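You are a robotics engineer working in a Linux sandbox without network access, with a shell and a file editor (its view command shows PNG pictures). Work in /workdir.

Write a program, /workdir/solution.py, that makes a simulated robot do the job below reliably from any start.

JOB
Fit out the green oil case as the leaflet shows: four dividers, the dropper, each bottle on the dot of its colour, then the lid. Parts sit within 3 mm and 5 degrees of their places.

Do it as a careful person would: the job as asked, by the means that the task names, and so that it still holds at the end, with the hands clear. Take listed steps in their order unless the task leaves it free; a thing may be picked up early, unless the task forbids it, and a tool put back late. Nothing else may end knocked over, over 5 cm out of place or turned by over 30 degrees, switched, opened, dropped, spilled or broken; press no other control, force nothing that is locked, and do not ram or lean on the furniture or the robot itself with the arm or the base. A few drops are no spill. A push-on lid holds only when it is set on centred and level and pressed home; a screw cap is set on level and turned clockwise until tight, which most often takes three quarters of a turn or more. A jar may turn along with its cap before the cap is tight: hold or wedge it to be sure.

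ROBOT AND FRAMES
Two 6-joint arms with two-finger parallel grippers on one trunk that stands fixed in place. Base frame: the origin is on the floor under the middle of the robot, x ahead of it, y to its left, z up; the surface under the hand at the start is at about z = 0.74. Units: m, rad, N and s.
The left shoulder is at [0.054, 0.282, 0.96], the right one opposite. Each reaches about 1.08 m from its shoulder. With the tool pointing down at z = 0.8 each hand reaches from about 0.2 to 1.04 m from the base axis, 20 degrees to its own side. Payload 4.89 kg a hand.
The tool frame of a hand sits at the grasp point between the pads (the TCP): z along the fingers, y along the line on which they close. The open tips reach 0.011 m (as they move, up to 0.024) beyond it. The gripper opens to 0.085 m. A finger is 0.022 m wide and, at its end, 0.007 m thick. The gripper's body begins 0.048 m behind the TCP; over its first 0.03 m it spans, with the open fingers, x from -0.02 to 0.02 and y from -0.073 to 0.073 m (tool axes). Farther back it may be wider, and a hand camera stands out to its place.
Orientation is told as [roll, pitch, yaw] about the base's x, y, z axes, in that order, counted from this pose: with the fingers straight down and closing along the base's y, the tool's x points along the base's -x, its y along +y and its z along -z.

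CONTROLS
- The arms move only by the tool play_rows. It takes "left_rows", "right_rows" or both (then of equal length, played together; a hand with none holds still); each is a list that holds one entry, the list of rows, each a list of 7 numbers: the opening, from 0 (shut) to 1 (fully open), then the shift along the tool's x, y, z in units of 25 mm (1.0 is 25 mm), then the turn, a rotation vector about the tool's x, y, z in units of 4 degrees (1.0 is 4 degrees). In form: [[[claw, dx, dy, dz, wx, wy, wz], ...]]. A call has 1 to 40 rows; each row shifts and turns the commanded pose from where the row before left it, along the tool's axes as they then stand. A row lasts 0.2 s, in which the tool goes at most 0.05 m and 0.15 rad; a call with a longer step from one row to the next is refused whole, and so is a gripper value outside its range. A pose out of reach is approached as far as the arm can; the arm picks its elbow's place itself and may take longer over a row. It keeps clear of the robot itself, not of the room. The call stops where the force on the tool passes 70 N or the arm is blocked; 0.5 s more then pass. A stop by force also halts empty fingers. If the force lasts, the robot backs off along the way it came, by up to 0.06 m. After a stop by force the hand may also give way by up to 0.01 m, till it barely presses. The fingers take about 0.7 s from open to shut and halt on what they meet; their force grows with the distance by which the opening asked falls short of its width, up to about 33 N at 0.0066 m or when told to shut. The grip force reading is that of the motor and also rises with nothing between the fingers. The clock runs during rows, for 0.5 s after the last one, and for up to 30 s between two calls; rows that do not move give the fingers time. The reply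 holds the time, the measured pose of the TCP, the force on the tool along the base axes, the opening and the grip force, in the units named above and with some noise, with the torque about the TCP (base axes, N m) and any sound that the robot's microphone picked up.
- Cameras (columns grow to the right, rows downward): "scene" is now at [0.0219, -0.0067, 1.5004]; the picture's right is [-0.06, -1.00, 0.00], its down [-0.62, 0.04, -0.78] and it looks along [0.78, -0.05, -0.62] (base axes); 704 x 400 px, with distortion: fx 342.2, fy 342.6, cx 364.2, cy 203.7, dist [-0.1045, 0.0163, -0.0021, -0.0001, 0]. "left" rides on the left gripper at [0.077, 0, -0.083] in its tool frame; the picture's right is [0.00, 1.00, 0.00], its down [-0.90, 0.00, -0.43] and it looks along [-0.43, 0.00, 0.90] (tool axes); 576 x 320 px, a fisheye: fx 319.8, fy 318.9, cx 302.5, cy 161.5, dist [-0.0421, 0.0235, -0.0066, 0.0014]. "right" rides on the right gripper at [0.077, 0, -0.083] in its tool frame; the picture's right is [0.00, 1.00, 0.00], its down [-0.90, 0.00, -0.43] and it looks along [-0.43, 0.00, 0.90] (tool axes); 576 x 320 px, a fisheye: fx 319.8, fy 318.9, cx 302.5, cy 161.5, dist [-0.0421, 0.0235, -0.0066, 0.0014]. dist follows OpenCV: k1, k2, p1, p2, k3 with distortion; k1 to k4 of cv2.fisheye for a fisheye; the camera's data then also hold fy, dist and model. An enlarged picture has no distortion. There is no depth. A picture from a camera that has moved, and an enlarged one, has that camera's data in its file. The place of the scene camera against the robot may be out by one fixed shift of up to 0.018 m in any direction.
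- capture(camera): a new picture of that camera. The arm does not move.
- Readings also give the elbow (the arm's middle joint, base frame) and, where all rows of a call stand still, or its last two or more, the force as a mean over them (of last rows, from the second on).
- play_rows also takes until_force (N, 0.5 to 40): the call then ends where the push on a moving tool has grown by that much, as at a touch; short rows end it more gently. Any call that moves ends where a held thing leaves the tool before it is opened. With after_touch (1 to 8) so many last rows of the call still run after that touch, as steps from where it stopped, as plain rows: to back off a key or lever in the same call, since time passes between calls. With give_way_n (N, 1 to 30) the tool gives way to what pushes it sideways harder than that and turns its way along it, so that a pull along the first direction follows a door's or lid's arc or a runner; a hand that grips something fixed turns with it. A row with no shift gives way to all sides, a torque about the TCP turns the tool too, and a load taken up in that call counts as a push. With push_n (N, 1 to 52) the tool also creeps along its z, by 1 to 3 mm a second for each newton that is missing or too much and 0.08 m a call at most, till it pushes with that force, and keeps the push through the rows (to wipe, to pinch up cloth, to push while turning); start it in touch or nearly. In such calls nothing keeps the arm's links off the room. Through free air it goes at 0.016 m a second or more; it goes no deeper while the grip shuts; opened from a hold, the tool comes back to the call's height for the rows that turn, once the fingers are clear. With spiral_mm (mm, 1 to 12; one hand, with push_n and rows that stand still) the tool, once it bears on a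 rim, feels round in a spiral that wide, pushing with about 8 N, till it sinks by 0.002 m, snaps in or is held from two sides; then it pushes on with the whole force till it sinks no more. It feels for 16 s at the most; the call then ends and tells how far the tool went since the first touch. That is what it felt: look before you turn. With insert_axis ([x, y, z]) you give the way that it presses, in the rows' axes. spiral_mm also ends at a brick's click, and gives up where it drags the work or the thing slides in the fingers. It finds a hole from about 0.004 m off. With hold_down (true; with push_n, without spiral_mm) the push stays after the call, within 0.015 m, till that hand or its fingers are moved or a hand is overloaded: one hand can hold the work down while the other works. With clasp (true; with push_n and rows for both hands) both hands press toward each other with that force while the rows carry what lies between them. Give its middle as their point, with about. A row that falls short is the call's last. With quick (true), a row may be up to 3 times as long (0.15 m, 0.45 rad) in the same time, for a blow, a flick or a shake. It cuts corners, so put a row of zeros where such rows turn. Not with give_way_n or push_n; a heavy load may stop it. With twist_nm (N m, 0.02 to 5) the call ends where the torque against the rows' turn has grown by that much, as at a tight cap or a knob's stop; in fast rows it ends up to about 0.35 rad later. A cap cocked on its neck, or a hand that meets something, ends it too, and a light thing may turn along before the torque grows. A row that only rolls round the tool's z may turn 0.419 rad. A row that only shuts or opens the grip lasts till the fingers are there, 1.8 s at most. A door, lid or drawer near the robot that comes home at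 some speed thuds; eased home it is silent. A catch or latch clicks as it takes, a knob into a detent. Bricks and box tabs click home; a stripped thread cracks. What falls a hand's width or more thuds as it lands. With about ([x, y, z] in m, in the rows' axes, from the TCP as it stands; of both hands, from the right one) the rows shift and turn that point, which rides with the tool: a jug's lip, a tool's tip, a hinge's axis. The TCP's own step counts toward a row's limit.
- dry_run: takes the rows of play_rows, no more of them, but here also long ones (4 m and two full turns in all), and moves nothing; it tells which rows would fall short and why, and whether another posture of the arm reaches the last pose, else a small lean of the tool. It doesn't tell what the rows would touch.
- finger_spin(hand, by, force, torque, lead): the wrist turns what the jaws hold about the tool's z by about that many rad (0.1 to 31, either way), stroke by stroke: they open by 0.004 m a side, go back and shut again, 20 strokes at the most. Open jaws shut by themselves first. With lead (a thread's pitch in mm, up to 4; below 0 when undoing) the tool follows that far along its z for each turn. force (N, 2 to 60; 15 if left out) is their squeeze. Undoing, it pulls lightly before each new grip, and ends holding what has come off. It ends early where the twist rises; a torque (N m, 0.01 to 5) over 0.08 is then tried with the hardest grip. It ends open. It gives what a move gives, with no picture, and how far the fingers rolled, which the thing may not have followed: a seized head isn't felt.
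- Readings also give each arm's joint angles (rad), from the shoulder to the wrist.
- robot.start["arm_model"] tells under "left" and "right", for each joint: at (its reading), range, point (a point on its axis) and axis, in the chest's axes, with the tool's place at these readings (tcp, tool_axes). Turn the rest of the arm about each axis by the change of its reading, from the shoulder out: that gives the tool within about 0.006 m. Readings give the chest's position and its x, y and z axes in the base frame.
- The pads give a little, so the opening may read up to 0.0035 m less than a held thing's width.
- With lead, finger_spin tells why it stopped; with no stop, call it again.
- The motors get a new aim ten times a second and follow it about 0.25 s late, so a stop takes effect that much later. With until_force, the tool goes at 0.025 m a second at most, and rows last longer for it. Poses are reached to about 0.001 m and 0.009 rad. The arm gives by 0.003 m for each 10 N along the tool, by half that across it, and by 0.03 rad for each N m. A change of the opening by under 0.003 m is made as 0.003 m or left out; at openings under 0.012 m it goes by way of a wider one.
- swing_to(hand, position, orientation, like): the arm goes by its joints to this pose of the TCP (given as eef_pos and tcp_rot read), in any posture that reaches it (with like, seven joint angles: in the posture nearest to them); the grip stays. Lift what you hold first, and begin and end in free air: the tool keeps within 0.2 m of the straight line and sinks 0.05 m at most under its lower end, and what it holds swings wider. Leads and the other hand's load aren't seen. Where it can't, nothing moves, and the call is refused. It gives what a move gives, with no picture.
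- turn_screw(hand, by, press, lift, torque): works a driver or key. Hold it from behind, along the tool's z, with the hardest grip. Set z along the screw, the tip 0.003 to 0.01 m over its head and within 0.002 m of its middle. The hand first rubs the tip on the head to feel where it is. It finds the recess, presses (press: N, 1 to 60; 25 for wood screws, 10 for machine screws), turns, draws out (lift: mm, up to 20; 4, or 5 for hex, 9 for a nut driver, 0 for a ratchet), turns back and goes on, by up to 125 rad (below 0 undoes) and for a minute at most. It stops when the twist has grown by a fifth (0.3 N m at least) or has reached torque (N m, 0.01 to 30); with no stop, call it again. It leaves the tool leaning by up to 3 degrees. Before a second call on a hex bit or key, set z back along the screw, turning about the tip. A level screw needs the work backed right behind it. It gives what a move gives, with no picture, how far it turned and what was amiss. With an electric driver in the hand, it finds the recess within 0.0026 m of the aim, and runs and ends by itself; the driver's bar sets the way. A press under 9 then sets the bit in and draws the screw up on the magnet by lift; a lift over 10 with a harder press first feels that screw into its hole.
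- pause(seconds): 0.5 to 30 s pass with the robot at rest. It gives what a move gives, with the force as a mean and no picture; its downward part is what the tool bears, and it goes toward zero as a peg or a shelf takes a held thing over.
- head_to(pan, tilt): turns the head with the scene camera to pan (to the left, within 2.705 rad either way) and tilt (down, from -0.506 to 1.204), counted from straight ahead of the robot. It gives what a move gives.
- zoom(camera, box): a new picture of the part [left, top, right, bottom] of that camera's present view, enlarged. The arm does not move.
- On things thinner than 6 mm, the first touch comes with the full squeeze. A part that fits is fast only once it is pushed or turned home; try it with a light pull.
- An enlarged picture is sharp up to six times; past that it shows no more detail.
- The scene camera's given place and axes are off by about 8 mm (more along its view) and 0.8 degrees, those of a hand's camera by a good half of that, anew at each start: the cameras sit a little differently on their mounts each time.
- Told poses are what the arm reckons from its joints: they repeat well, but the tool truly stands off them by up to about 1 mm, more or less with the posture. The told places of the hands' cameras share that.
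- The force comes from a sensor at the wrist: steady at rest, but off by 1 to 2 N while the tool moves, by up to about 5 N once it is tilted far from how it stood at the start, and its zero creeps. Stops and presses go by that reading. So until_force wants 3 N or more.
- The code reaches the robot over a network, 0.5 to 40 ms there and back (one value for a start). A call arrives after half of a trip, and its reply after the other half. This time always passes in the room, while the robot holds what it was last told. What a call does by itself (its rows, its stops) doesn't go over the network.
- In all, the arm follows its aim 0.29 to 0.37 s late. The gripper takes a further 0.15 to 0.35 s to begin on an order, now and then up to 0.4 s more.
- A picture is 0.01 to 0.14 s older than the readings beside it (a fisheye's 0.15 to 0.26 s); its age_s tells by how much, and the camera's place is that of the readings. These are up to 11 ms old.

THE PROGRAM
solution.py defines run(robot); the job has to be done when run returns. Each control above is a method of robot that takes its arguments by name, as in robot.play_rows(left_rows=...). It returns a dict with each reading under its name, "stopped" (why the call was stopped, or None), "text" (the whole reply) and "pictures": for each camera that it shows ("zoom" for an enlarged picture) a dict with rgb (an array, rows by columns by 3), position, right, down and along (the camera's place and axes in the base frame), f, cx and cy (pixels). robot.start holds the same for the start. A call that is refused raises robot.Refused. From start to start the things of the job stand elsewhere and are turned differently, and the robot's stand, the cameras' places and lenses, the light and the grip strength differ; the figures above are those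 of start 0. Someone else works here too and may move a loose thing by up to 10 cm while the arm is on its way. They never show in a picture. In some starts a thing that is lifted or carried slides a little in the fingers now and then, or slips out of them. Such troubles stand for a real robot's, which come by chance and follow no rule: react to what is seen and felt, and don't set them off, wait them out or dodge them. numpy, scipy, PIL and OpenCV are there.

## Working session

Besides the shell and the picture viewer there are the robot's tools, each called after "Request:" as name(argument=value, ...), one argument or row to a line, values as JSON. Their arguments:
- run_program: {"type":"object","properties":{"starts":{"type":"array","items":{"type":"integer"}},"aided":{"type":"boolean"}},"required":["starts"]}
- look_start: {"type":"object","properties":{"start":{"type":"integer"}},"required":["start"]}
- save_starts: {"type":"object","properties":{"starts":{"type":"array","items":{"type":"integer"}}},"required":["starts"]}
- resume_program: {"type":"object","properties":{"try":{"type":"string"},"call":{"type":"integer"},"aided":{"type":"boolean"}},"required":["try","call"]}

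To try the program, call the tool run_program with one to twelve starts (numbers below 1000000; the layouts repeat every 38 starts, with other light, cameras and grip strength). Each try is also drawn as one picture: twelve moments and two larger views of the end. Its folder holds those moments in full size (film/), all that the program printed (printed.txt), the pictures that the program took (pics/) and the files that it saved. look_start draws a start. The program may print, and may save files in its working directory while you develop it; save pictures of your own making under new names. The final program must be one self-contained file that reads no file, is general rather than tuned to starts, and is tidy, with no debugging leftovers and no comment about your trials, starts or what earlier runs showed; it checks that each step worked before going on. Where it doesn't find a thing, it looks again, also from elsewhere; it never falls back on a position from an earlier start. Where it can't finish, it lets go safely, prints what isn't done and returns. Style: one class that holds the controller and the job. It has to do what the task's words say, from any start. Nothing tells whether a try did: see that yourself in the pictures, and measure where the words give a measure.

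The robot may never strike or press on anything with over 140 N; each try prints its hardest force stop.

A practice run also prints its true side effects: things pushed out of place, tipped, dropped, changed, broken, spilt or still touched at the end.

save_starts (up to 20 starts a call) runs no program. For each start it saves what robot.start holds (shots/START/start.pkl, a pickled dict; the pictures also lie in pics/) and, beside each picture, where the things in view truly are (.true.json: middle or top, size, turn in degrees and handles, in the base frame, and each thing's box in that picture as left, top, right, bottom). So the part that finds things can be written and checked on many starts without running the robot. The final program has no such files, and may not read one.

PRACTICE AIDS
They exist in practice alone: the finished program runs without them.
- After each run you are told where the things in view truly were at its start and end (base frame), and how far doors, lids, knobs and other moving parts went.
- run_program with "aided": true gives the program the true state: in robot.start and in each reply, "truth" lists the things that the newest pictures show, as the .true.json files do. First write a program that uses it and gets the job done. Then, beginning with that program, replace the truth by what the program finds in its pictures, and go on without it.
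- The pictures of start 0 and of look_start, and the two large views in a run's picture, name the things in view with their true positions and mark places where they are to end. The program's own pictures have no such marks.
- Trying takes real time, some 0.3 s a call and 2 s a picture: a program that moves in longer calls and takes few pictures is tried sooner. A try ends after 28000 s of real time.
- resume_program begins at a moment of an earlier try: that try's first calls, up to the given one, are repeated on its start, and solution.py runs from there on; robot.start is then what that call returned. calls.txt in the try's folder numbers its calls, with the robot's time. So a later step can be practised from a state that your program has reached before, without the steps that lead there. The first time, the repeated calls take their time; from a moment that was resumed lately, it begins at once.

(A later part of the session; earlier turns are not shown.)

View /workdir/view/a.png

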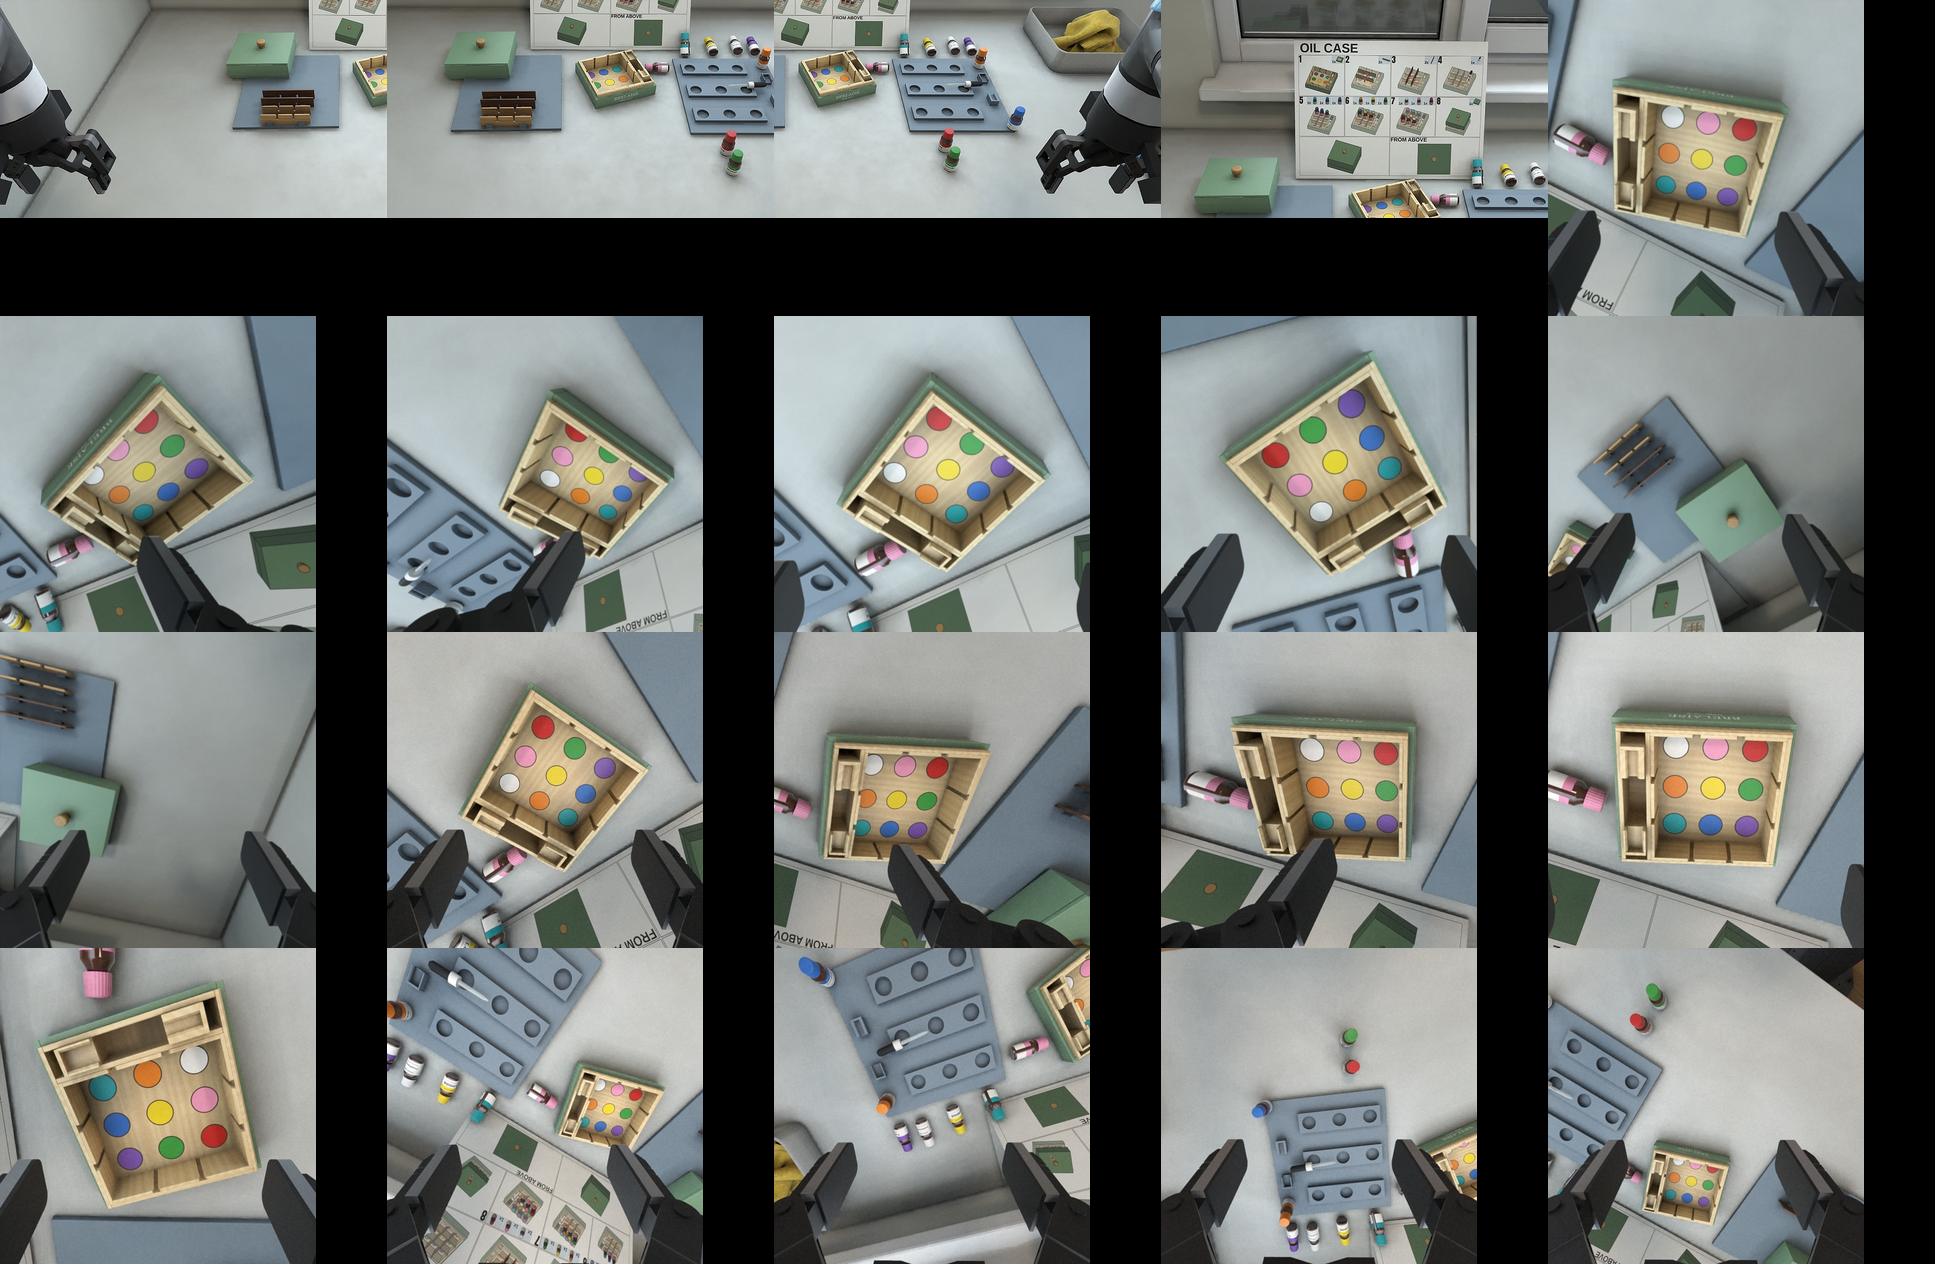

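View /workdir/view/b.png

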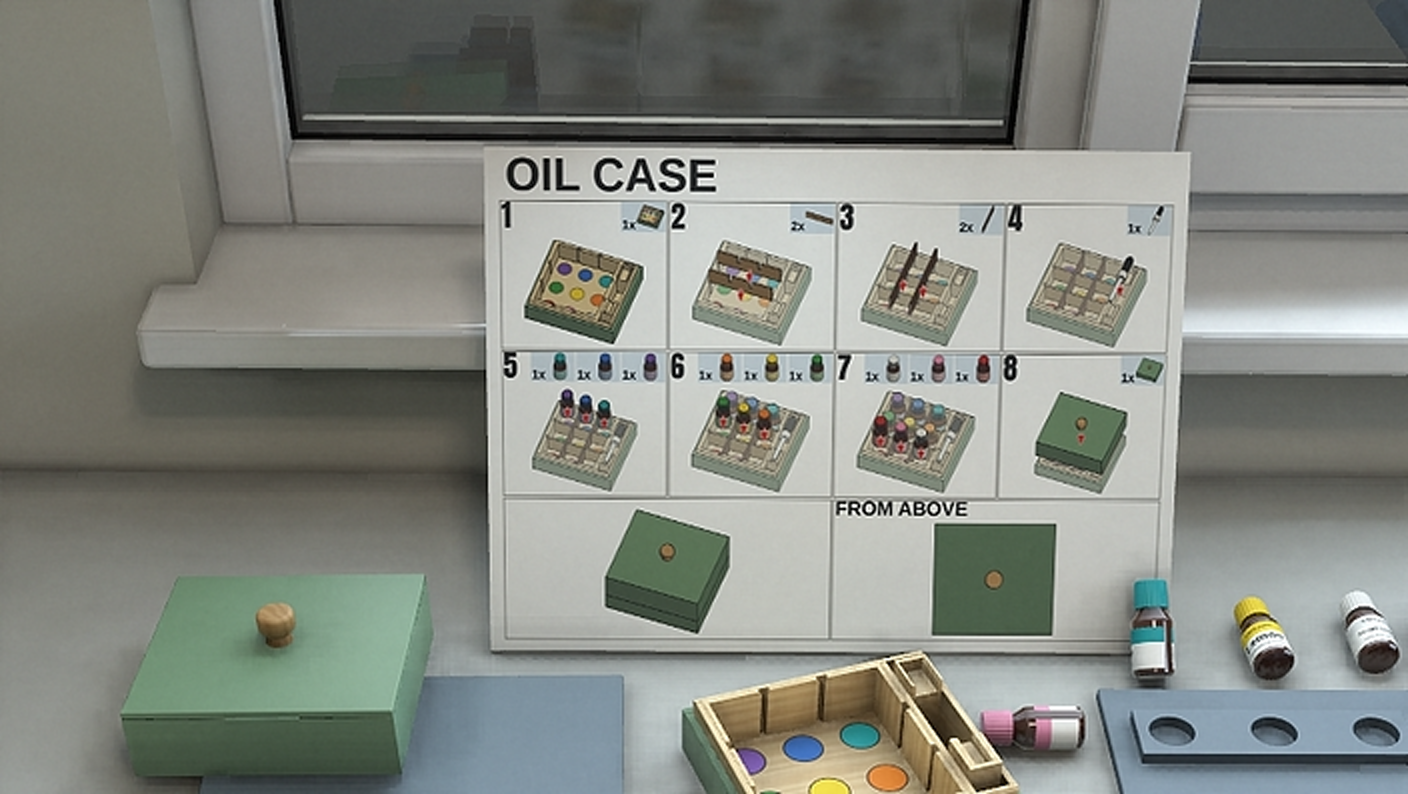

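```bash
cd /workdir; ls; ls dev dev/src runs; cat dev/src/a_geo.py dev/src/b_models.py
```

```text
dev
pics
runs
shots
solution.py
start0
view
dev:
an1.py
cal.pkl
cal0.npy
collect2.py
colours.pkl
core0.py
dlog.py
exp1.py
exp2.py
m2.py
meas.py
mont.py
off.py
res.pkl
src
stats.py
t1.py
t2.py
t3.py
t4.py
t5.py
truths.py
xlib.py

dev/src:
a_geo.py
b_models.py
c_vision.py
d_arm.py
e_ctl.py

runs:
003_start0
004_start0
005_start0
006_start16
006_start4
007_start10
007_start11
007_start12
007_start20
007_start24
007_start27
007_start30
007_start37
007_start5
007_start6
008_start19
009_start1
009_start13
009_start18
009_start21
009_start25
009_start3
010_start19
011_start12
"""Fits out the oil case: four dividers, the dropper, nine bottles, the lid."""
from functools import lru_cache
from itertools import product
from types import SimpleNamespace

import cv2
import numpy as np
from numpy.linalg import inv, norm
from scipy.ndimage import gaussian_filter, gaussian_filter1d
from scipy.optimize import least_squares
from scipy.spatial import ConvexHull
from scipy.spatial.transform import Rotation

MM, DEG = 0.001, np.pi / 180
X, Y, Z = np.eye(3)
DOWN = np.diag([-1.0, 1.0, -1.0])
TABLE = 0.74


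# ---------------------------------------------------------------- frames

def turn(vector):
    return Rotation.from_rotvec(vector).as_matrix()


def rotvec(T):
    return Rotation.from_matrix(T[..., :3, :3]).as_rotvec()


def unit(v):
    return v / (norm(v, axis=-1, keepdims=True) + 1e-12)


def frame(p=(0, 0, 0), R=np.eye(3)):
    """One pose, or a stack of poses, as 4 x 4 matrices."""
    p = np.asarray(p, float)
    T = np.zeros(np.broadcast_shapes(p.shape[:-1], R.shape[:-2]) + (4, 4))
    T[..., :3, :3], T[..., :3, 3], T[..., 3, 3] = R, p, 1
    return T


def carry(T, points):
    points = np.asarray(points, float)
    if T.ndim == 2:
        return points @ T[:3, :3].T + T[:3, 3]
    return points @ T[..., :3, :3].swapaxes(-1, -2) + T[..., None, :3, 3]


def nudged(T, step):
    """T shifted by step[:3] and turned about its own origin by step[3:], in base axes."""
    return frame(T[..., :3, 3] + step[..., :3], turn(step[..., 3:]) @ T[..., :3, :3])


def raised(T, height):
    return frame(T[..., :3, 3] + height * Z, T[..., :3, :3])


def angle(a, b):
    return np.arccos(np.clip(np.sum(unit(a) * unit(b), -1), -1, 1))


# ---------------------------------------------------------------- shapes, given in mm

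def box(xs, ys, zs):
    return np.array(list(product(xs, ys, zs)), float)


def drum(*rings, at=(0, 0), sides=24):
    """Corners of a body of revolution about z from its rings (height, radius)."""
    a = np.arange(sides) * 2 * np.pi / sides
    return np.vstack([np.c_[at[0] + r * np.cos(a), at[1] + r * np.sin(a), np.full(sides, z)] for z, r in rings])


def solid(corners):
    """A convex solid: its corners, hull and bounding planes, in metres."""
    corners = corners * MM
    hull = ConvexHull(corners)
    _, first = np.unique(hull.equations.round(5) + 0.0, axis=0, return_index=True)
    middle = (corners.min(0) + corners.max(0)) / 2
    return SimpleNamespace(corners=corners, hull=hull, planes=hull.equations[first], middle=middle,
                           radius=norm(corners - middle, axis=1).max())


def pierce(body, origins, ways, grow):
    """Where rays enter and leave a solid, in lengths of their ways."""
    gap = origins @ body.planes[:, :3].T + body.planes[:, 3] - grow
    rate = ways @ body.planes[:, :3].T
    rate = np.where(abs(rate) < 1e-9, 1e-9, rate)
    t = -gap / rate
    return np.where(rate < 0, t, -np.inf).max(1), np.where(rate > 0, t, np.inf).min(1)


def inside(solids, points, grow=0.0):
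    return np.any([(points @ s.planes[:, :3].T + s.planes[:, 3]).max(1) < grow for s in solids], 0)


def skin(body, spacing, rng):
    """Points spread evenly over a solid's surface, with their normals."""
    a, b, c = body.corners[body.hull.simplices].transpose(1, 0, 2)
    area = np.cumsum(norm(np.cross(b - a, c - a), axis=1) / 2)
    k = np.searchsorted(area, np.arange(0.5, area[-1] / spacing ** 2) * spacing ** 2)
    u, v = np.sqrt(rng.random((len(k), 1))), rng.random((len(k), 1))
    return a[k] * (1 - u) + b[k] * u * (1 - v) + c[k] * u * v, body.hull.equations[k, :3]


def creases(body, spacing):
    """Points along a solid's edges: place, direction and the normals of the two faces."""
    hull = body.hull
    for i, j in product(range(len(hull.simplices)), range(3)):
        normals = hull.equations[[i, hull.neighbors[i, j]], :3]
        if i < hull.neighbors[i, j] and normals[0] @ normals[1] < 0.9999:
            a, b = body.corners[np.delete(hull.simplices[i], j)]
            count = max(1, round(norm(b - a) / spacing))
            for k in range(count):
                yield a + (b - a) * (k + 0.5) / count, unit(b - a), *normals


def shape(parts, grain, is_round=False):
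    """A model made of (material, corners) parts, with probes on its surface and edges.

    Parts without a material take up room but are not looked for in pictures.
    """
    rng = np.random.default_rng(0)
    solids = [solid(corners) for _, corners in parts]
    probes, edges = [], []
    for (material, _), body in zip(parts, solids):
        if material is None:
            continue
        points, normals = skin(body, 1.5 * grain * MM, rng)
        if len(points):
            bare = ~inside(solids, points + normals * 0.5 * MM)
            probes += [(p, n, MATERIALS.index(material)) for p, n in zip(points[bare], normals[bare])]
        lines = np.array(list(creases(body, grain * MM)))
        place, _, first, second = lines.transpose(1, 0, 2)
        alike = [other for (kind, _), other in zip(parts, solids) if kind == material]
        buried = inside(solids, place + unit(first + second) * 0.3 * MM)
        for a, b in ((first, second), (second, first)):
            buried |= inside(alike, place + a * 0.3 * MM - unit(b - a * np.sum(a * b, 1, keepdims=True)) * 0.15 * MM)
        edges += list(lines[~buried])
    points, normals, materials = map(np.array, zip(*probes))
    edges = np.array(edges)
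    return SimpleNamespace(solids=solids, corners=np.vstack([s.corners for s in solids]), edges=edges,
                           sharp=np.sum(edges[:, 2] * edges[:, 3], 1) < 0.6, points=points, normals=normals,
                           materials=materials, parts=parts, round=is_round, order=rng.permutation(len(points)))


# ---------------------------------------------------------------- the things of the job

# Colours of the materials, relative to the bare table top.
PALETTE = {
    "teal": (0.25, 0.75, 0.78), "blue": (0.33, 0.58, 1.03), "purple": (0.62, 0.45, 0.86),
    "orange": (1.12, 0.64, 0.27), "yellow": (1.12, 0.99, 0.28), "green": (0.38, 0.78, 0.38),
    "white": (1.15, 1.15, 1.15), "pink": (1.05, 0.68, 0.84), "red": (1.02, 0.29, 0.28),
    "label": (1.05, 1.04, 1.04), "glass": (0.3, 0.2, 0.17), "rubber": (0.2, 0.2, 0.21), "tube": (1.0, 1.01, 1.03),
    "wood": (0.9, 0.76, 0.54), "pale": (0.78, 0.62, 0.42), "dark": (0.36, 0.26, 0.2), "shell": (0.6, 0.76, 0.6),
    "mat": (0.63, 0.71, 0.79), "paper": (1.0, 1.0, 0.97), "print": (0.36, 0.5, 0.35),
}
MATERIALS = list(PALETTE)

# The dots in the case, in the leaflet's order. The case's frame lies on the table under the
# middle dot, with x toward the dropper's channel.
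DOTS = {colour: (36 - 36 * (k % 3), 40 - 40 * (k // 3)) for k, colour in enumerate(MATERIALS[:9])}


def case_parts():
    wood = [box((-59.5, 83.5), (-65.5, 65.5), (0, 6))]
    wood += [box(xs, (-64, 64), (0, 39)) for xs in ((-59.5, -52.6), (52.5, 59.4), (79.5, 83.5))]
    shell = [box(xs, (-70.5, 70.5), (0, 29)) for xs in ((-64.5, -59.5), (83.5, 88.5))]
    for side in (1, -1):
        for xs, inner in (((-59.5, 59.4), 58.5), ((59.4, 83.5), 61.5)):
            wood.append(np.vstack([box(xs, (inner * side, 65.5 * side), (0, 37.5)),
                                   box(xs, (inner * side, 63.7 * side), (39,))]))
        wood.append(box((59.6, 79.3), (24 * side, 51.5 * side), (6, 47.4)))
        shell.append(box((-64.5, 88.5), (65.5 * side, 70.5 * side), (0, 29)))
    return ([("wood", corners) for corners in wood] + [("shell", corners) for corners in shell]
            + [(colour, drum((6, 11.5), (6.4, 11.5), at=at)) for colour, at in DOTS.items()])


def divider_parts(material):
    """A comb: pale ones have their notches up, dark ones down."""
    half, notch, back = (55, 18, -15) if material == "pale" else (61, 20, 15)
    teeth = ((-half, -notch - 1.85), (-notch + 1.85, notch - 1.85), (notch + 1.85, half))
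    return ([(material, box((-half, half), (-1.5, 1.5), (0, back)))]
            + [(material, box(xs, (-1.5, 1.5), (0, -back))) for xs in teeth])


def bottle_parts(colour):
    return [("glass", drum((-29.5, 12.2), (-26.5, 12.5))), ("label", drum((-26.5, 12.5), (-10, 12.5))),
            (colour, drum((-10, 12.5), (0, 12.5))), ("glass", drum((0, 12.5), (3.5, 12.5), (13, 8.5))),
            (colour, drum((13, 10), (29.5, 10)))]


def dropper_parts():
    """The dropper along z, bulb up."""
    return [("rubber", drum((14, 6.3), (42, 6.3), (44.5, 4.9), (46, 2))), ("white", drum((2, 8), (14, 8))),
            ("tube", drum((2, 3.3), (-38, 3.3), (-46, 1.5)))]


def lid_parts():
    return [("shell", box((-76.5, 76.5), (-70.5, 70.5), (0, 45))), ("wood", drum((45, 8), (50, 7))),
            ("wood", drum((50, 7), (55, 11), (63, 11), (65, 9)))]


def tray_parts():
    """The mat on which the bottles are laid out."""
    bars = [box((x - 20, x + 20), (-80, 80), (8, 16)) for x in (-80, 0, 80)]
    saddles = [box((24 * side, 51 * side), (-133, -113), (8, 17)) for side in (1, -1)]
    return [("mat", corners) for corners in [box((-130, 130), (-143, 95), (0, 8))] + bars + saddles]


def rack_parts():
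    """The mat with the clips that hold the dividers."""
    clips = [box((x - 5.5, x + 5.5), (y - 7, y + 7), (8, 16)) for x in (-120, -93, -66, -39) for y in (-37, 37)]
    return [("mat", corners) for corners in [box((-128.5, 128.5), (-120, 120), (0, 8))] + clips]


def gripper_parts(width):
    """Fingers, linkage, body, camera and wrist in the tool's frame, at an opening in metres."""
    half, end = width / 2 / MM, fingertip(width) / MM
    parts = [box((-37.5, 37.5), (-42.5, 42.5), (-64, -150)), drum((-150, 46), (-300, 58), sides=12),
             np.vstack([box((37, 86), (-24, 24), (-82, -125)), box((37, 100), (-24, 24), (-100, -125))])]
    for side in (1, -1):
        def level(reach, y0, y1, z):
            return box((-reach, reach), (side * y0, side * y1), (z,))
        parts += [np.vstack([level(11, half, half + 7.5, end), level(11, half, half + 7.5, end - 37.5)]),
                  np.vstack([level(11, half + 5, half + 13, end - 18), level(14, half + 2, half + 32, end - 50)]),
                  np.vstack([level(19.5, half + 1, half + 16, end - 38), level(19.5, half + 1, half + 32, end - 52),
                             level(19.5, 8, 63 + half / 5, -66), level(19.5, 8, 63 + half / 5, -95)])]
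    return parts


def fingertip(width):
    """How far the tips reach beyond the TCP: the fingers swing on links as they close."""
    return np.sqrt(0.0575 ** 2 - (width / 2 - 0.0057) ** 2) - 0.033
```

```bash
cd /workdir; cat dev/src/c_vision.py dev/src/d_arm.py
```

```text
# ---------------------------------------------------------------- pictures

BINS = (36, 36, 22)
CELLS = int(np.prod(BINS))


def colour_bins(rgb):
    """Sorts colours, given relative to the table's, into cells of hue, saturation and brightness."""
    r, g, b = np.moveaxis(rgb, -1, 0)
    level = np.maximum(r + g + b, 0) / 3 + 0.06
    axes = (np.arcsinh((r - g) / level / 0.25) / 0.16 + 18, np.arcsinh(((r + g) / 2 - b) / level / 0.25) / 0.16 + 18,
            np.log(level) / 0.15 + 17)
    return np.ravel_multi_index([a.astype(int) for a in axes], BINS, mode="clip")


def colour_density(bins):
    counts = np.bincount(bins.ravel(), minlength=CELLS).reshape(BINS) / bins.size
    return gaussian_filter(counts, 0.7).ravel()


def material_densities():
    """How each material may look under other shade, colour cast, gloss and grain."""
    rng, count, out = np.random.default_rng(0), 60000, []
    for colour in PALETTE.values():
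        colour = np.array(colour)
        rgb = colour.mean() + (colour - colour.mean()) * rng.lognormal(0, 0.14, (count, 1))
        rgb = np.maximum(rgb, 0) * rng.lognormal(0, 0.25, (count, 1)) * rng.lognormal(0, 0.03, (count, 3))
        rgb = np.sqrt(rgb ** 2 + 0.006 * rng.lognormal(0, 1.6, (count, 1))) + rng.normal(0, 0.008, (count, 3))
        out.append(colour_density(colour_bins(rgb)))
    return np.array(out, np.float32)


def table_colour(rgb, cast):
    """The colour of the bare table in a picture: its commonest bright, nearly neutral one."""
    pixels = cv2.resize(rgb, (96, 96), interpolation=cv2.INTER_AREA).reshape(-1, 3) + 1.0
    level = pixels.mean(1)
    bright = np.percentile(level, 85)
    tint = pixels / level[:, None]
    for width in (0.05, 0.035, 0.03):
        weight = np.exp(-0.5 * (norm(tint - cast, axis=1) / width) ** 2) * (level > 0.7 * bright)
        cast = (weight @ tint + 100 * cast) / (weight.sum() + 100)
    return cast * (weight @ level + 100 * bright) / (weight.sum() + 100)


def read_colours(view, densities):
    """Gives the view, for each material and colour cell, the log odds for it against the rest."""
    view.bins = colour_bins(cv2.GaussianBlur(view.image, (0, 0), 0.8)).astype(np.int32)
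    rest = 0.6 * colour_density(view.bins) + 0.4 * densities.mean(0) + 1e-7
    odds = np.minimum(np.log(0.15 + 0.85 * densities / rest), 2.5)
    view.odds = np.c_[odds, np.minimum(odds, -0.5), np.zeros(len(odds))].astype(np.float32)
    for solids, pose, _ in view.blockers:
        for body in solids:
            view.bins[silhouette(view, carry(pose, body.corners), 3 * MM)] = 2 * CELLS


def silhouette(view, corners, margin):
    """The pixels that a convex body covers, with a margin."""
    mask = np.zeros(view.image.shape[:2], np.uint8)
    depth = carry(inv(view.pose), corners)[:, 2]
    if depth.max() > 0.02:
        hull = cv2.convexHull(np.clip(project(view, corners)[0], -4000, 4000).round().astype(np.int32))
        cv2.fillConvexPoly(mask, hull, 1)
        cv2.polylines(mask, [hull], True, 1, min(99, int(1 + 2 * margin * view.f / depth.max())))
    return mask > 0


def unexplained(view, things):
    """The view's colour cells, with the pixels set aside that these things account for."""
    bins = view.bins.copy()
    for thing in things:
        if in_picture(view, project(view, carry(thing.pose, thing.model.corners))[0], -20).any():
            for (material, _), body in zip(thing.model.parts, thing.model.solids):
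                if material is not None:
                    spot = silhouette(view, carry(thing.pose, body.corners), 1.5 * MM) & (bins < CELLS)
                    bins[spot] += CELLS * (view.odds[MATERIALS.index(material), bins[spot]] > 0).astype(np.int32)
    return bins


def colour_score(model, poses, views, cells, count=200):
    """For each pose, how well the colours on the model's visible skin agree with the views."""
    some = model.order[:count]
    points, normals = model.points[some].T.astype(np.float32), model.normals[some].T.astype(np.float32)
    score = np.zeros(len(poses))
    for view, bins in zip(views, cells):
        near = np.flatnonzero(in_picture(view, project(view, poses[:, :3, 3])[0], -view.f / 3))
        local = (inv(view.pose) @ poses[near]).astype(np.float32)
        p = local[:, :3, :3] @ points + local[:, :3, 3:]
        facing = np.maximum(-np.sum(local[:, :3, :3] @ normals * p, 1) / norm(p, axis=1), 0)
        u, v = ((p[:, k] * view.f / np.maximum(p[:, 2], 0.01) + view.centre[k] + 0.5).astype(np.int32) for k in (0, 1))
        height, width = bins.shape
        facing *= (u > 0) & (u < width) & (v > 0) & (v < height)
        score[near] += np.mean(facing * view.odds[model.materials[some], bins[v % height, u % width]], 1)
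    return score


def seeds(model, tilts, views, cells, rng, count):
    """Resting poses that put some point of the model on a pixel of that point's colour."""
    out = []
    materials = np.unique(model.materials)
    for material in materials:
        weights = [np.maximum(view.odds[material][bins[::3, ::3]] - 0.3, 0).ravel() ** 2 / view.f ** 2
                   for view, bins in zip(views, cells)]
        total = sum(w.sum() for w in weights) + 1e-12
        for view, bins, weight in zip(views, cells, weights):
            n = int(count / len(materials) * weight.sum() / total)
            if n == 0:
                continue
            v, u = np.unravel_index(np.searchsorted(np.cumsum(weight, dtype=float), rng.random(n) * weight.sum(dtype=float)),
                                    bins[::3, ::3].shape)
            ways = np.c_[(np.c_[u, v] * 3 - view.centre) / view.f, np.ones(n)] @ view.pose[:3, :3].T
            R = turn(Z * rng.uniform(-np.pi, np.pi, (n, 1))) @ turn(X * rng.choice(tilts, (n, 1)) * DEG)
            anchor = np.einsum("nij,nj->ni", R, rng.choice(model.points[model.materials == material], n))
            height = TABLE + rng.choice((0, 8, 8, 16), n) * MM - (R[:, 2] @ model.corners.T).min(1) + anchor[:, 2]
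            out.append(frame(view.pose[:3, 3] + ways * ((height - view.pose[2, 3]) / ways[:, 2])[:, None] - anchor, R))
    return np.concatenate(out) if out else np.zeros((0, 4, 4))


def climb(model, poses, freedom, views, cells, rng, keep=24):
    """Lets the likeliest poses wander toward better colour scores; returns distinct ones, best first."""
    size = np.ptp(model.corners, axis=0).max()
    marks = np.vstack([np.eye(3) * size / 2, np.zeros(3)])[2 * model.round:]
    score = colour_score(model, poses, views, cells, 100)
    for scale in (1, 0.7, 0.5, 0.3, 0.2, 0.1, 0):
        order = np.argsort(-score)[:400]
        places, chosen = carry(poses[order], marks), []
        while len(order) and len(chosen) < keep:
            chosen.append(order[0])
            far = norm(places - places[0], axis=2).max(1) > 0.15 * size
            order, places = order[far], places[far]
        poses, score = poses[chosen], score[chosen]
        if scale:
            steps = rng.normal(0, 1, (len(poses), 30, 6)) * rng.random((len(poses), 30, 1)) * freedom * scale
            steps[:, 0] = 0
            poses = nudged(np.repeat(poses, 30, 0), steps.reshape(-1, 6))
            score, keep = colour_score(model, poses, views, cells), max(8, keep - 4)
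    return poses, score


def told_pose(picture):
    axes = np.array([picture["right"], picture["down"], picture["along"]]).T
    return frame(picture["position"], Rotation.from_matrix(axes).as_matrix())


def project(view, points):
    """Pixels and depths of base-frame points."""
    local = carry(inv(view.pose), points)
    depth = np.maximum(local[..., 2], 0.01)
    return view.f * local[..., :2] / depth[..., None] + view.centre, depth


def in_picture(view, pixels, border=3):
    return np.all((pixels >= border) & (pixels < np.array(view.image.shape[1::-1]) - 1 - border), -1)


def hidden(points, eye, blockers):
    """Which points are hidden from the eye by (solids, pose, growth) blockers."""
    out = np.zeros(len(points), bool)
    for solids, pose, grow in blockers:
        start = carry(inv(pose), points)
        way = carry(inv(pose), eye) - start
        length = np.sum(way * way, 1)
        for body in solids:
            t = np.clip(np.sum((body.middle - start) * way, 1) / length, 0, 1)
            near = np.flatnonzero(~out & (norm(start + way * t[:, None] - body.middle, axis=1) < body.radius + abs(grow)))
            if len(near):
                enter, leave = pierce(body, start[near], way[near], grow)
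                out[near] = np.maximum(enter, 0) < np.minimum(leave, 1)
    return out


def edge_marks(model, pose, view, blockers, reach):
    """The model's visible edge points, each with the nearest steps in colour across it."""
    eye = carry(inv(pose), view.pose[:3, 3])
    facing = np.sum(model.edges[:, 2:] * (eye - model.edges[:, :1]), 2) > 0
    edges = model.edges[np.where(model.sharp, facing.any(1), facing[:, 0] ^ facing[:, 1])]
    edges = edges[in_picture(view, project(view, carry(pose, edges[:, 0]))[0])]
    edges = edges[~hidden(carry(pose, edges[:, 0]), view.pose[:3, 3],
                          [(model.solids, pose, -0.15 * MM)] + view.blockers + blockers)]
    points = carry(pose, edges[:, 0])
    pixels, depth = project(view, points)
    along = project(view, carry(pose, edges[:, 0] + edges[:, 1] * MM))[0] - pixels
    keep = norm(along, axis=1) > 0.2 * MM * view.f / depth
    if keep.sum() < 4:
        return None
    points, pixels, depth, along = points[keep], pixels[keep], depth[keep], unit(along[keep])
    across = along[:, ::-1] * (-1, 1)
    size = depth / view.f
    blur = max(0.22 * MM, 0.8 * np.median(size))
    step = 0.7 * blur
    offsets = np.arange(-np.ceil(reach / step) - 2, np.ceil(reach / step) + 3) * step
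    line = pixels[:, None] + across[:, None] * (offsets / size[:, None])[..., None]
    profile = sum(cv2.remap(view.image, (line + along[:, None] * k * (blur / size)[:, None, None]).astype(np.float32),
                            None, cv2.INTER_LINEAR, borderMode=cv2.BORDER_REPLICATE) for k in (-3, -1.5, 0, 1.5, 3)) / 5
    change = norm(gaussian_filter1d(profile, blur / step, axis=1, order=1, mode="nearest"), axis=2)
    change *= 2.5 * np.hypot(blur, 1.5 * size[:, None]) / step
    before, here, after = change[:, :-2], change[:, 1:-1], change[:, 2:]
    peak = np.where((here >= before) & (here > after), here, 0)
    place = offsets[1:-1] + step * 0.5 * (before - after) / np.minimum(before - 2 * here + after, -1e-9)
    best = np.argsort(-peak * np.exp(-(offsets[1:-1] / reach) ** 2), axis=1)[:, :5]
    peak = np.take_along_axis(peak, best, 1)
    slope = np.sum(across * (pixels - view.centre), 1) / view.f
    way = np.c_[across, -slope] @ view.pose[:3, :3].T
    return SimpleNamespace(local=edges[keep, 0], pixels=pixels, across=across, size=size,
                           rows=np.c_[way, np.cross(points - pose[:3, 3], way)],
                           place=np.where(peak > 0, np.take_along_axis(place, best, 1), 0),
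                           strength=peak ** 2 / (peak ** 2 + 0.12 ** 2) * (peak / (peak.max(1, keepdims=True) + 1e-9)) ** 0.3)


def matched(place, strength, offsets, width):
    """For predicted edge offsets: where the picture has the edges, and how surely."""
    weight = strength * np.exp(-0.5 * ((place - offsets[:, None]) / width[:, None]) ** 2)
    return np.sum(weight ** 2 * place, 1) / (np.sum(weight ** 2, 1) + 1e-12), weight.max(1)


def belief(shift, tilt, R=np.eye(3)):
    """The information matrix of a pose known to these mm and degrees along the axes R."""
    axes = np.kron(np.eye(2), R[:3, :3])
    return axes @ np.diag(np.r_[np.ones(3) * shift * MM, np.ones(3) * tilt * DEG] ** -2.0) @ axes.T


def fit_edges(model, guess, trust, views, blockers, reach=6 * MM):
    """Moves the model from a guess, held by `trust`, until its edges lie on those in the views."""
    rng = np.random.default_rng(0)
    pose = guess
    for span in (reach, reach / 2, 1.5 * MM):
        marks = [edge_marks(model, pose, view, blockers, span) for view in views]
        found = [m for m in marks if m is not None]
        if not found:
            return SimpleNamespace(pose=guess, support=0.0, count=0, marks=marks, info=trust)
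        rows, place, strength, size = (np.concatenate([getattr(m, key) for m in found])
                                       for key in ("rows", "place", "strength", "size"))
        moved = np.r_[pose[:3, 3] - guess[:3, 3], rotvec(pose @ inv(guess))]
        step = np.zeros(6)
        if span > 2 * MM:
            some = rng.permutation(len(rows))[:250]
            for scale in (span / 2, span / 3, span / 5):
                spread = inv(trust + rows.T @ rows / len(rows) * 3 / scale ** 2 + belief(reach / MM, 10))
                steps = np.vstack([step, rng.multivariate_normal(step, spread, 500)]).astype(np.float32)
                miss = (rows[some].astype(np.float32) @ steps.T)[..., None] - place[some, None].astype(np.float32)
                hits = (strength[some, None] / (1 + (miss * (3 / scale)) ** 2)).max(2).mean(0)
                step = steps[np.argmax(60 * hits - 0.5 * np.sum((steps + moved) @ trust * (steps + moved), 1))]
        noise = np.hypot(0.15 * MM, 0.3 * size)
        for width in np.geomspace(span / 5, 0.3 * MM, 10):
            target, weight = matched(place, strength, rows @ step, np.hypot(width, noise))
            weighted = rows.T * weight / noise ** 2 * min(1, 40 * len(found) / len(rows))
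            info = weighted @ rows + trust
            step = np.linalg.solve(info, weighted @ target - trust @ moved)
        pose = nudged(pose, step)
    for m in found:
        m.target, m.weight = matched(m.place, m.strength, m.rows @ step, np.hypot(0.4 * MM, 0.6 * m.size))
    support = np.concatenate([m.weight for m in found]).mean()
    return SimpleNamespace(pose=pose, support=support, count=len(rows), marks=marks, info=info)


def camera_error(sightings, pose, trust):
    """How a camera really sits on its mount, from (view, edge marks) of one thing at rest.

    Returns the correction, in the axes of what carries the camera, and the thing's pose.
    """
    def unpack(x):
        origin = (inv(sightings[0][0].carrier) @ sightings[0][0].told)[:3, 3]
        return nudged(frame(origin), x[:6]) @ frame(-origin), nudged(pose, x[6:])

    def misses(x):
        correction, thing = unpack(x)
        out = [x[:3] / (6 * MM), x[3:6] / (0.6 * DEG), np.linalg.cholesky(trust).T @ x[6:]]
        for view, m in sightings:
            view.pose = view.carrier @ correction @ inv(view.carrier) @ view.told
            off = np.sum((project(view, carry(thing, m.local))[0] - m.pixels) * m.across, 1) * m.size - m.target
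            out.append(off / (0.2 * MM) * np.sqrt(m.weight * 40 / len(off)))
        return np.concatenate(out)

    x = least_squares(misses, np.zeros(12), x_scale=MM).x
    misses(x)
    return unpack(x)


# ---------------------------------------------------------------- the arms

HANDS = ("left", "right")
OPEN = 0.0853
UPPER, FORE, SIDE, WRIST, HAND = 0.425, 0.392, 0.134, 0.1, 0.242
SHOULDER = {"left": np.array([0.06, 0.42, 0.96]), "right": np.array([0.06, -0.42, 0.96])}
INWARD = {"left": -1, "right": 1}


def joints(hand, T):
    """Pan, shoulder, elbow, tool pitch, tool roll and spin for tool poses; NaN out of reach."""
    wrist = T[..., :3, 3] - HAND * T[..., :3, 2] - SHOULDER[hand]
    out = np.maximum(norm(wrist[..., :2], axis=-1), SIDE)
    pan = np.arctan2(wrist[..., 1], wrist[..., 0]) - np.arcsin(INWARD[hand] * SIDE / out)
    R = turn(-Z * pan[..., None]) @ T[..., :3, :3]
    pitch = np.arctan2(-R[..., 0, 2], -R[..., 2, 2])
    roll = np.arcsin(np.clip(R[..., 1, 2], -1, 1))
    ahead = np.sqrt(out ** 2 - SIDE ** 2) - WRIST * np.cos(pitch)
    above = wrist[..., 2] + WRIST * np.sin(pitch)
    bend = (ahead ** 2 + above ** 2 - UPPER ** 2 - FORE ** 2) / (2 * UPPER * FORE)
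    elbow = np.arccos(np.where(abs(bend) <= 1, bend, np.nan))
    shoulder = np.arctan2(ahead, above) - np.arctan2(FORE * np.sin(elbow), UPPER + FORE * np.cos(elbow))
    rest = (turn(Y * pitch[..., None]) @ turn(X * roll[..., None]) @ DOWN).swapaxes(-1, -2) @ R
    return np.stack([pan, shoulder, elbow, pitch, roll, np.arctan2(rest[..., 1, 0], rest[..., 0, 0])], -1)


def skeleton(hand, q):
    """The tool's pose at these joints, and the places of the elbow and the three wrist joints."""
    pan, shoulder, elbow, pitch, roll, spin = np.moveaxis(q[..., None], -2, 0)
    plane = turn(Z * pan)
    ahead, aside = plane[..., 0], plane[..., 1] * INWARD[hand] * SIDE
    bend = SHOULDER[hand] + UPPER * (ahead * np.sin(shoulder) + Z * np.cos(shoulder))
    first = bend + FORE * (ahead * np.sin(shoulder + elbow) + Z * np.cos(shoulder + elbow))
    last = first + aside + WRIST * (ahead * np.cos(pitch) - Z * np.sin(pitch))
    R = plane @ turn(Y * pitch) @ turn(X * roll) @ DOWN @ turn(Z * spin)
    return frame(last + HAND * R[..., 2], R), np.stack([bend, first, first + aside, last], -2)


def reachable(q):
    return (q[..., 2] > 0.1) & (q[..., 2] < 2.6) & (abs(q[..., 5]) < 2.88) & (abs(q[..., 3:5]) < 1.1).all(-1)


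def arm_solids(hand, tool):
    """Rough solids round the arm's links, in the base frame."""
    bend, first, second, last = skeleton(hand, np.nan_to_num(joints(hand, tool)))[1] / MM
    aside = second - first
    ball = drum((-60, 35), (0, 68), (60, 35), sides=8)
    links = ((SHOULDER[hand] / MM + aside, bend + aside), (bend + aside, bend), (bend, first), (first, second), (second, last))
    return [solid(np.vstack([a + ball, b + ball])) for a, b in links]


@lru_cache(maxsize=None)
def gripper_points(width_mm):
    """Points over the gripper's surface, stood off from it more the farther they are from the tips."""
    rng, out = np.random.default_rng(0), []
    steps = [(11, 4), (22, 8), (9, 4)] + [(3, 0), (5, 0.5), (8, 2)] * 2
    for corners, (spacing, margin) in zip(gripper_parts(width_mm * MM), steps):
        body = solid(corners)
        points, normals = skin(body, spacing * MM, rng)
        lines = np.array(list(creases(body, spacing * MM)))
        out += [points + normals * margin * MM, lines[:, 0] + unit(lines[:, 2] + lines[:, 3]) * margin * MM, body.corners]
    return np.vstack(out).astype(np.float32)


# ---------------------------------------------------------------- the relief of the table

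CELL, CORNER, EXTENT = 1.5 * MM, np.array([0.3, -0.9]), (670, 1200)


def relief(things):
    """The height above the table of the highest of these things, over a grid."""
    heights = np.zeros(EXTENT, np.float32)
    for thing in things:
        for body in thing.model.solids:
            corners = (carry(thing.pose, body.corners)[:, :2] - CORNER) / CELL
            i0, j0 = np.clip(corners.min(0).astype(int), 0, EXTENT)
            i1, j1 = np.clip(corners.max(0).astype(int) + 2, 0, EXTENT)
            cells = np.mgrid[i0:i1, j0:j1].reshape(2, -1).T
            feet = carry(inv(thing.pose), np.c_[CORNER + cells * CELL, np.full(len(cells), TABLE)])
            enter, leave = pierce(body, feet, thing.pose[2:3, :3], 0.0)
            patch = heights[i0:i1, j0:j1]
            np.maximum(patch, np.where(enter < leave, leave, 0).reshape(patch.shape), out=patch)
    return heights


def widened(heights, margin):
    size = 2 * round(margin / CELL) + 1
    return cv2.dilate(heights, cv2.getStructuringElement(cv2.MORPH_ELLIPSE, (size, size)))


def headroom(maps, poses, points):
    """For each relief and pose, the least height of the points above the relief."""
    out = np.zeros((len(maps), len(poses)))
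    for k in range(0, len(poses), 200):
        T = poses[k:k + 200].astype(np.float32)
        x, y, z = (T[:, :3, :3] @ points.T + T[:, :3, 3:]).transpose(1, 0, 2)
        i, j = (np.clip(((v - float(v0)) / CELL + 0.5).astype(np.int32), 0, n - 1) for v, v0, n in zip((x, y), CORNER, EXTENT))
        for row, heights in zip(out, maps):
            row[k:k + 200] = (z - heights.take(i * EXTENT[1] + j)).min(1) - TABLE
    return out
```

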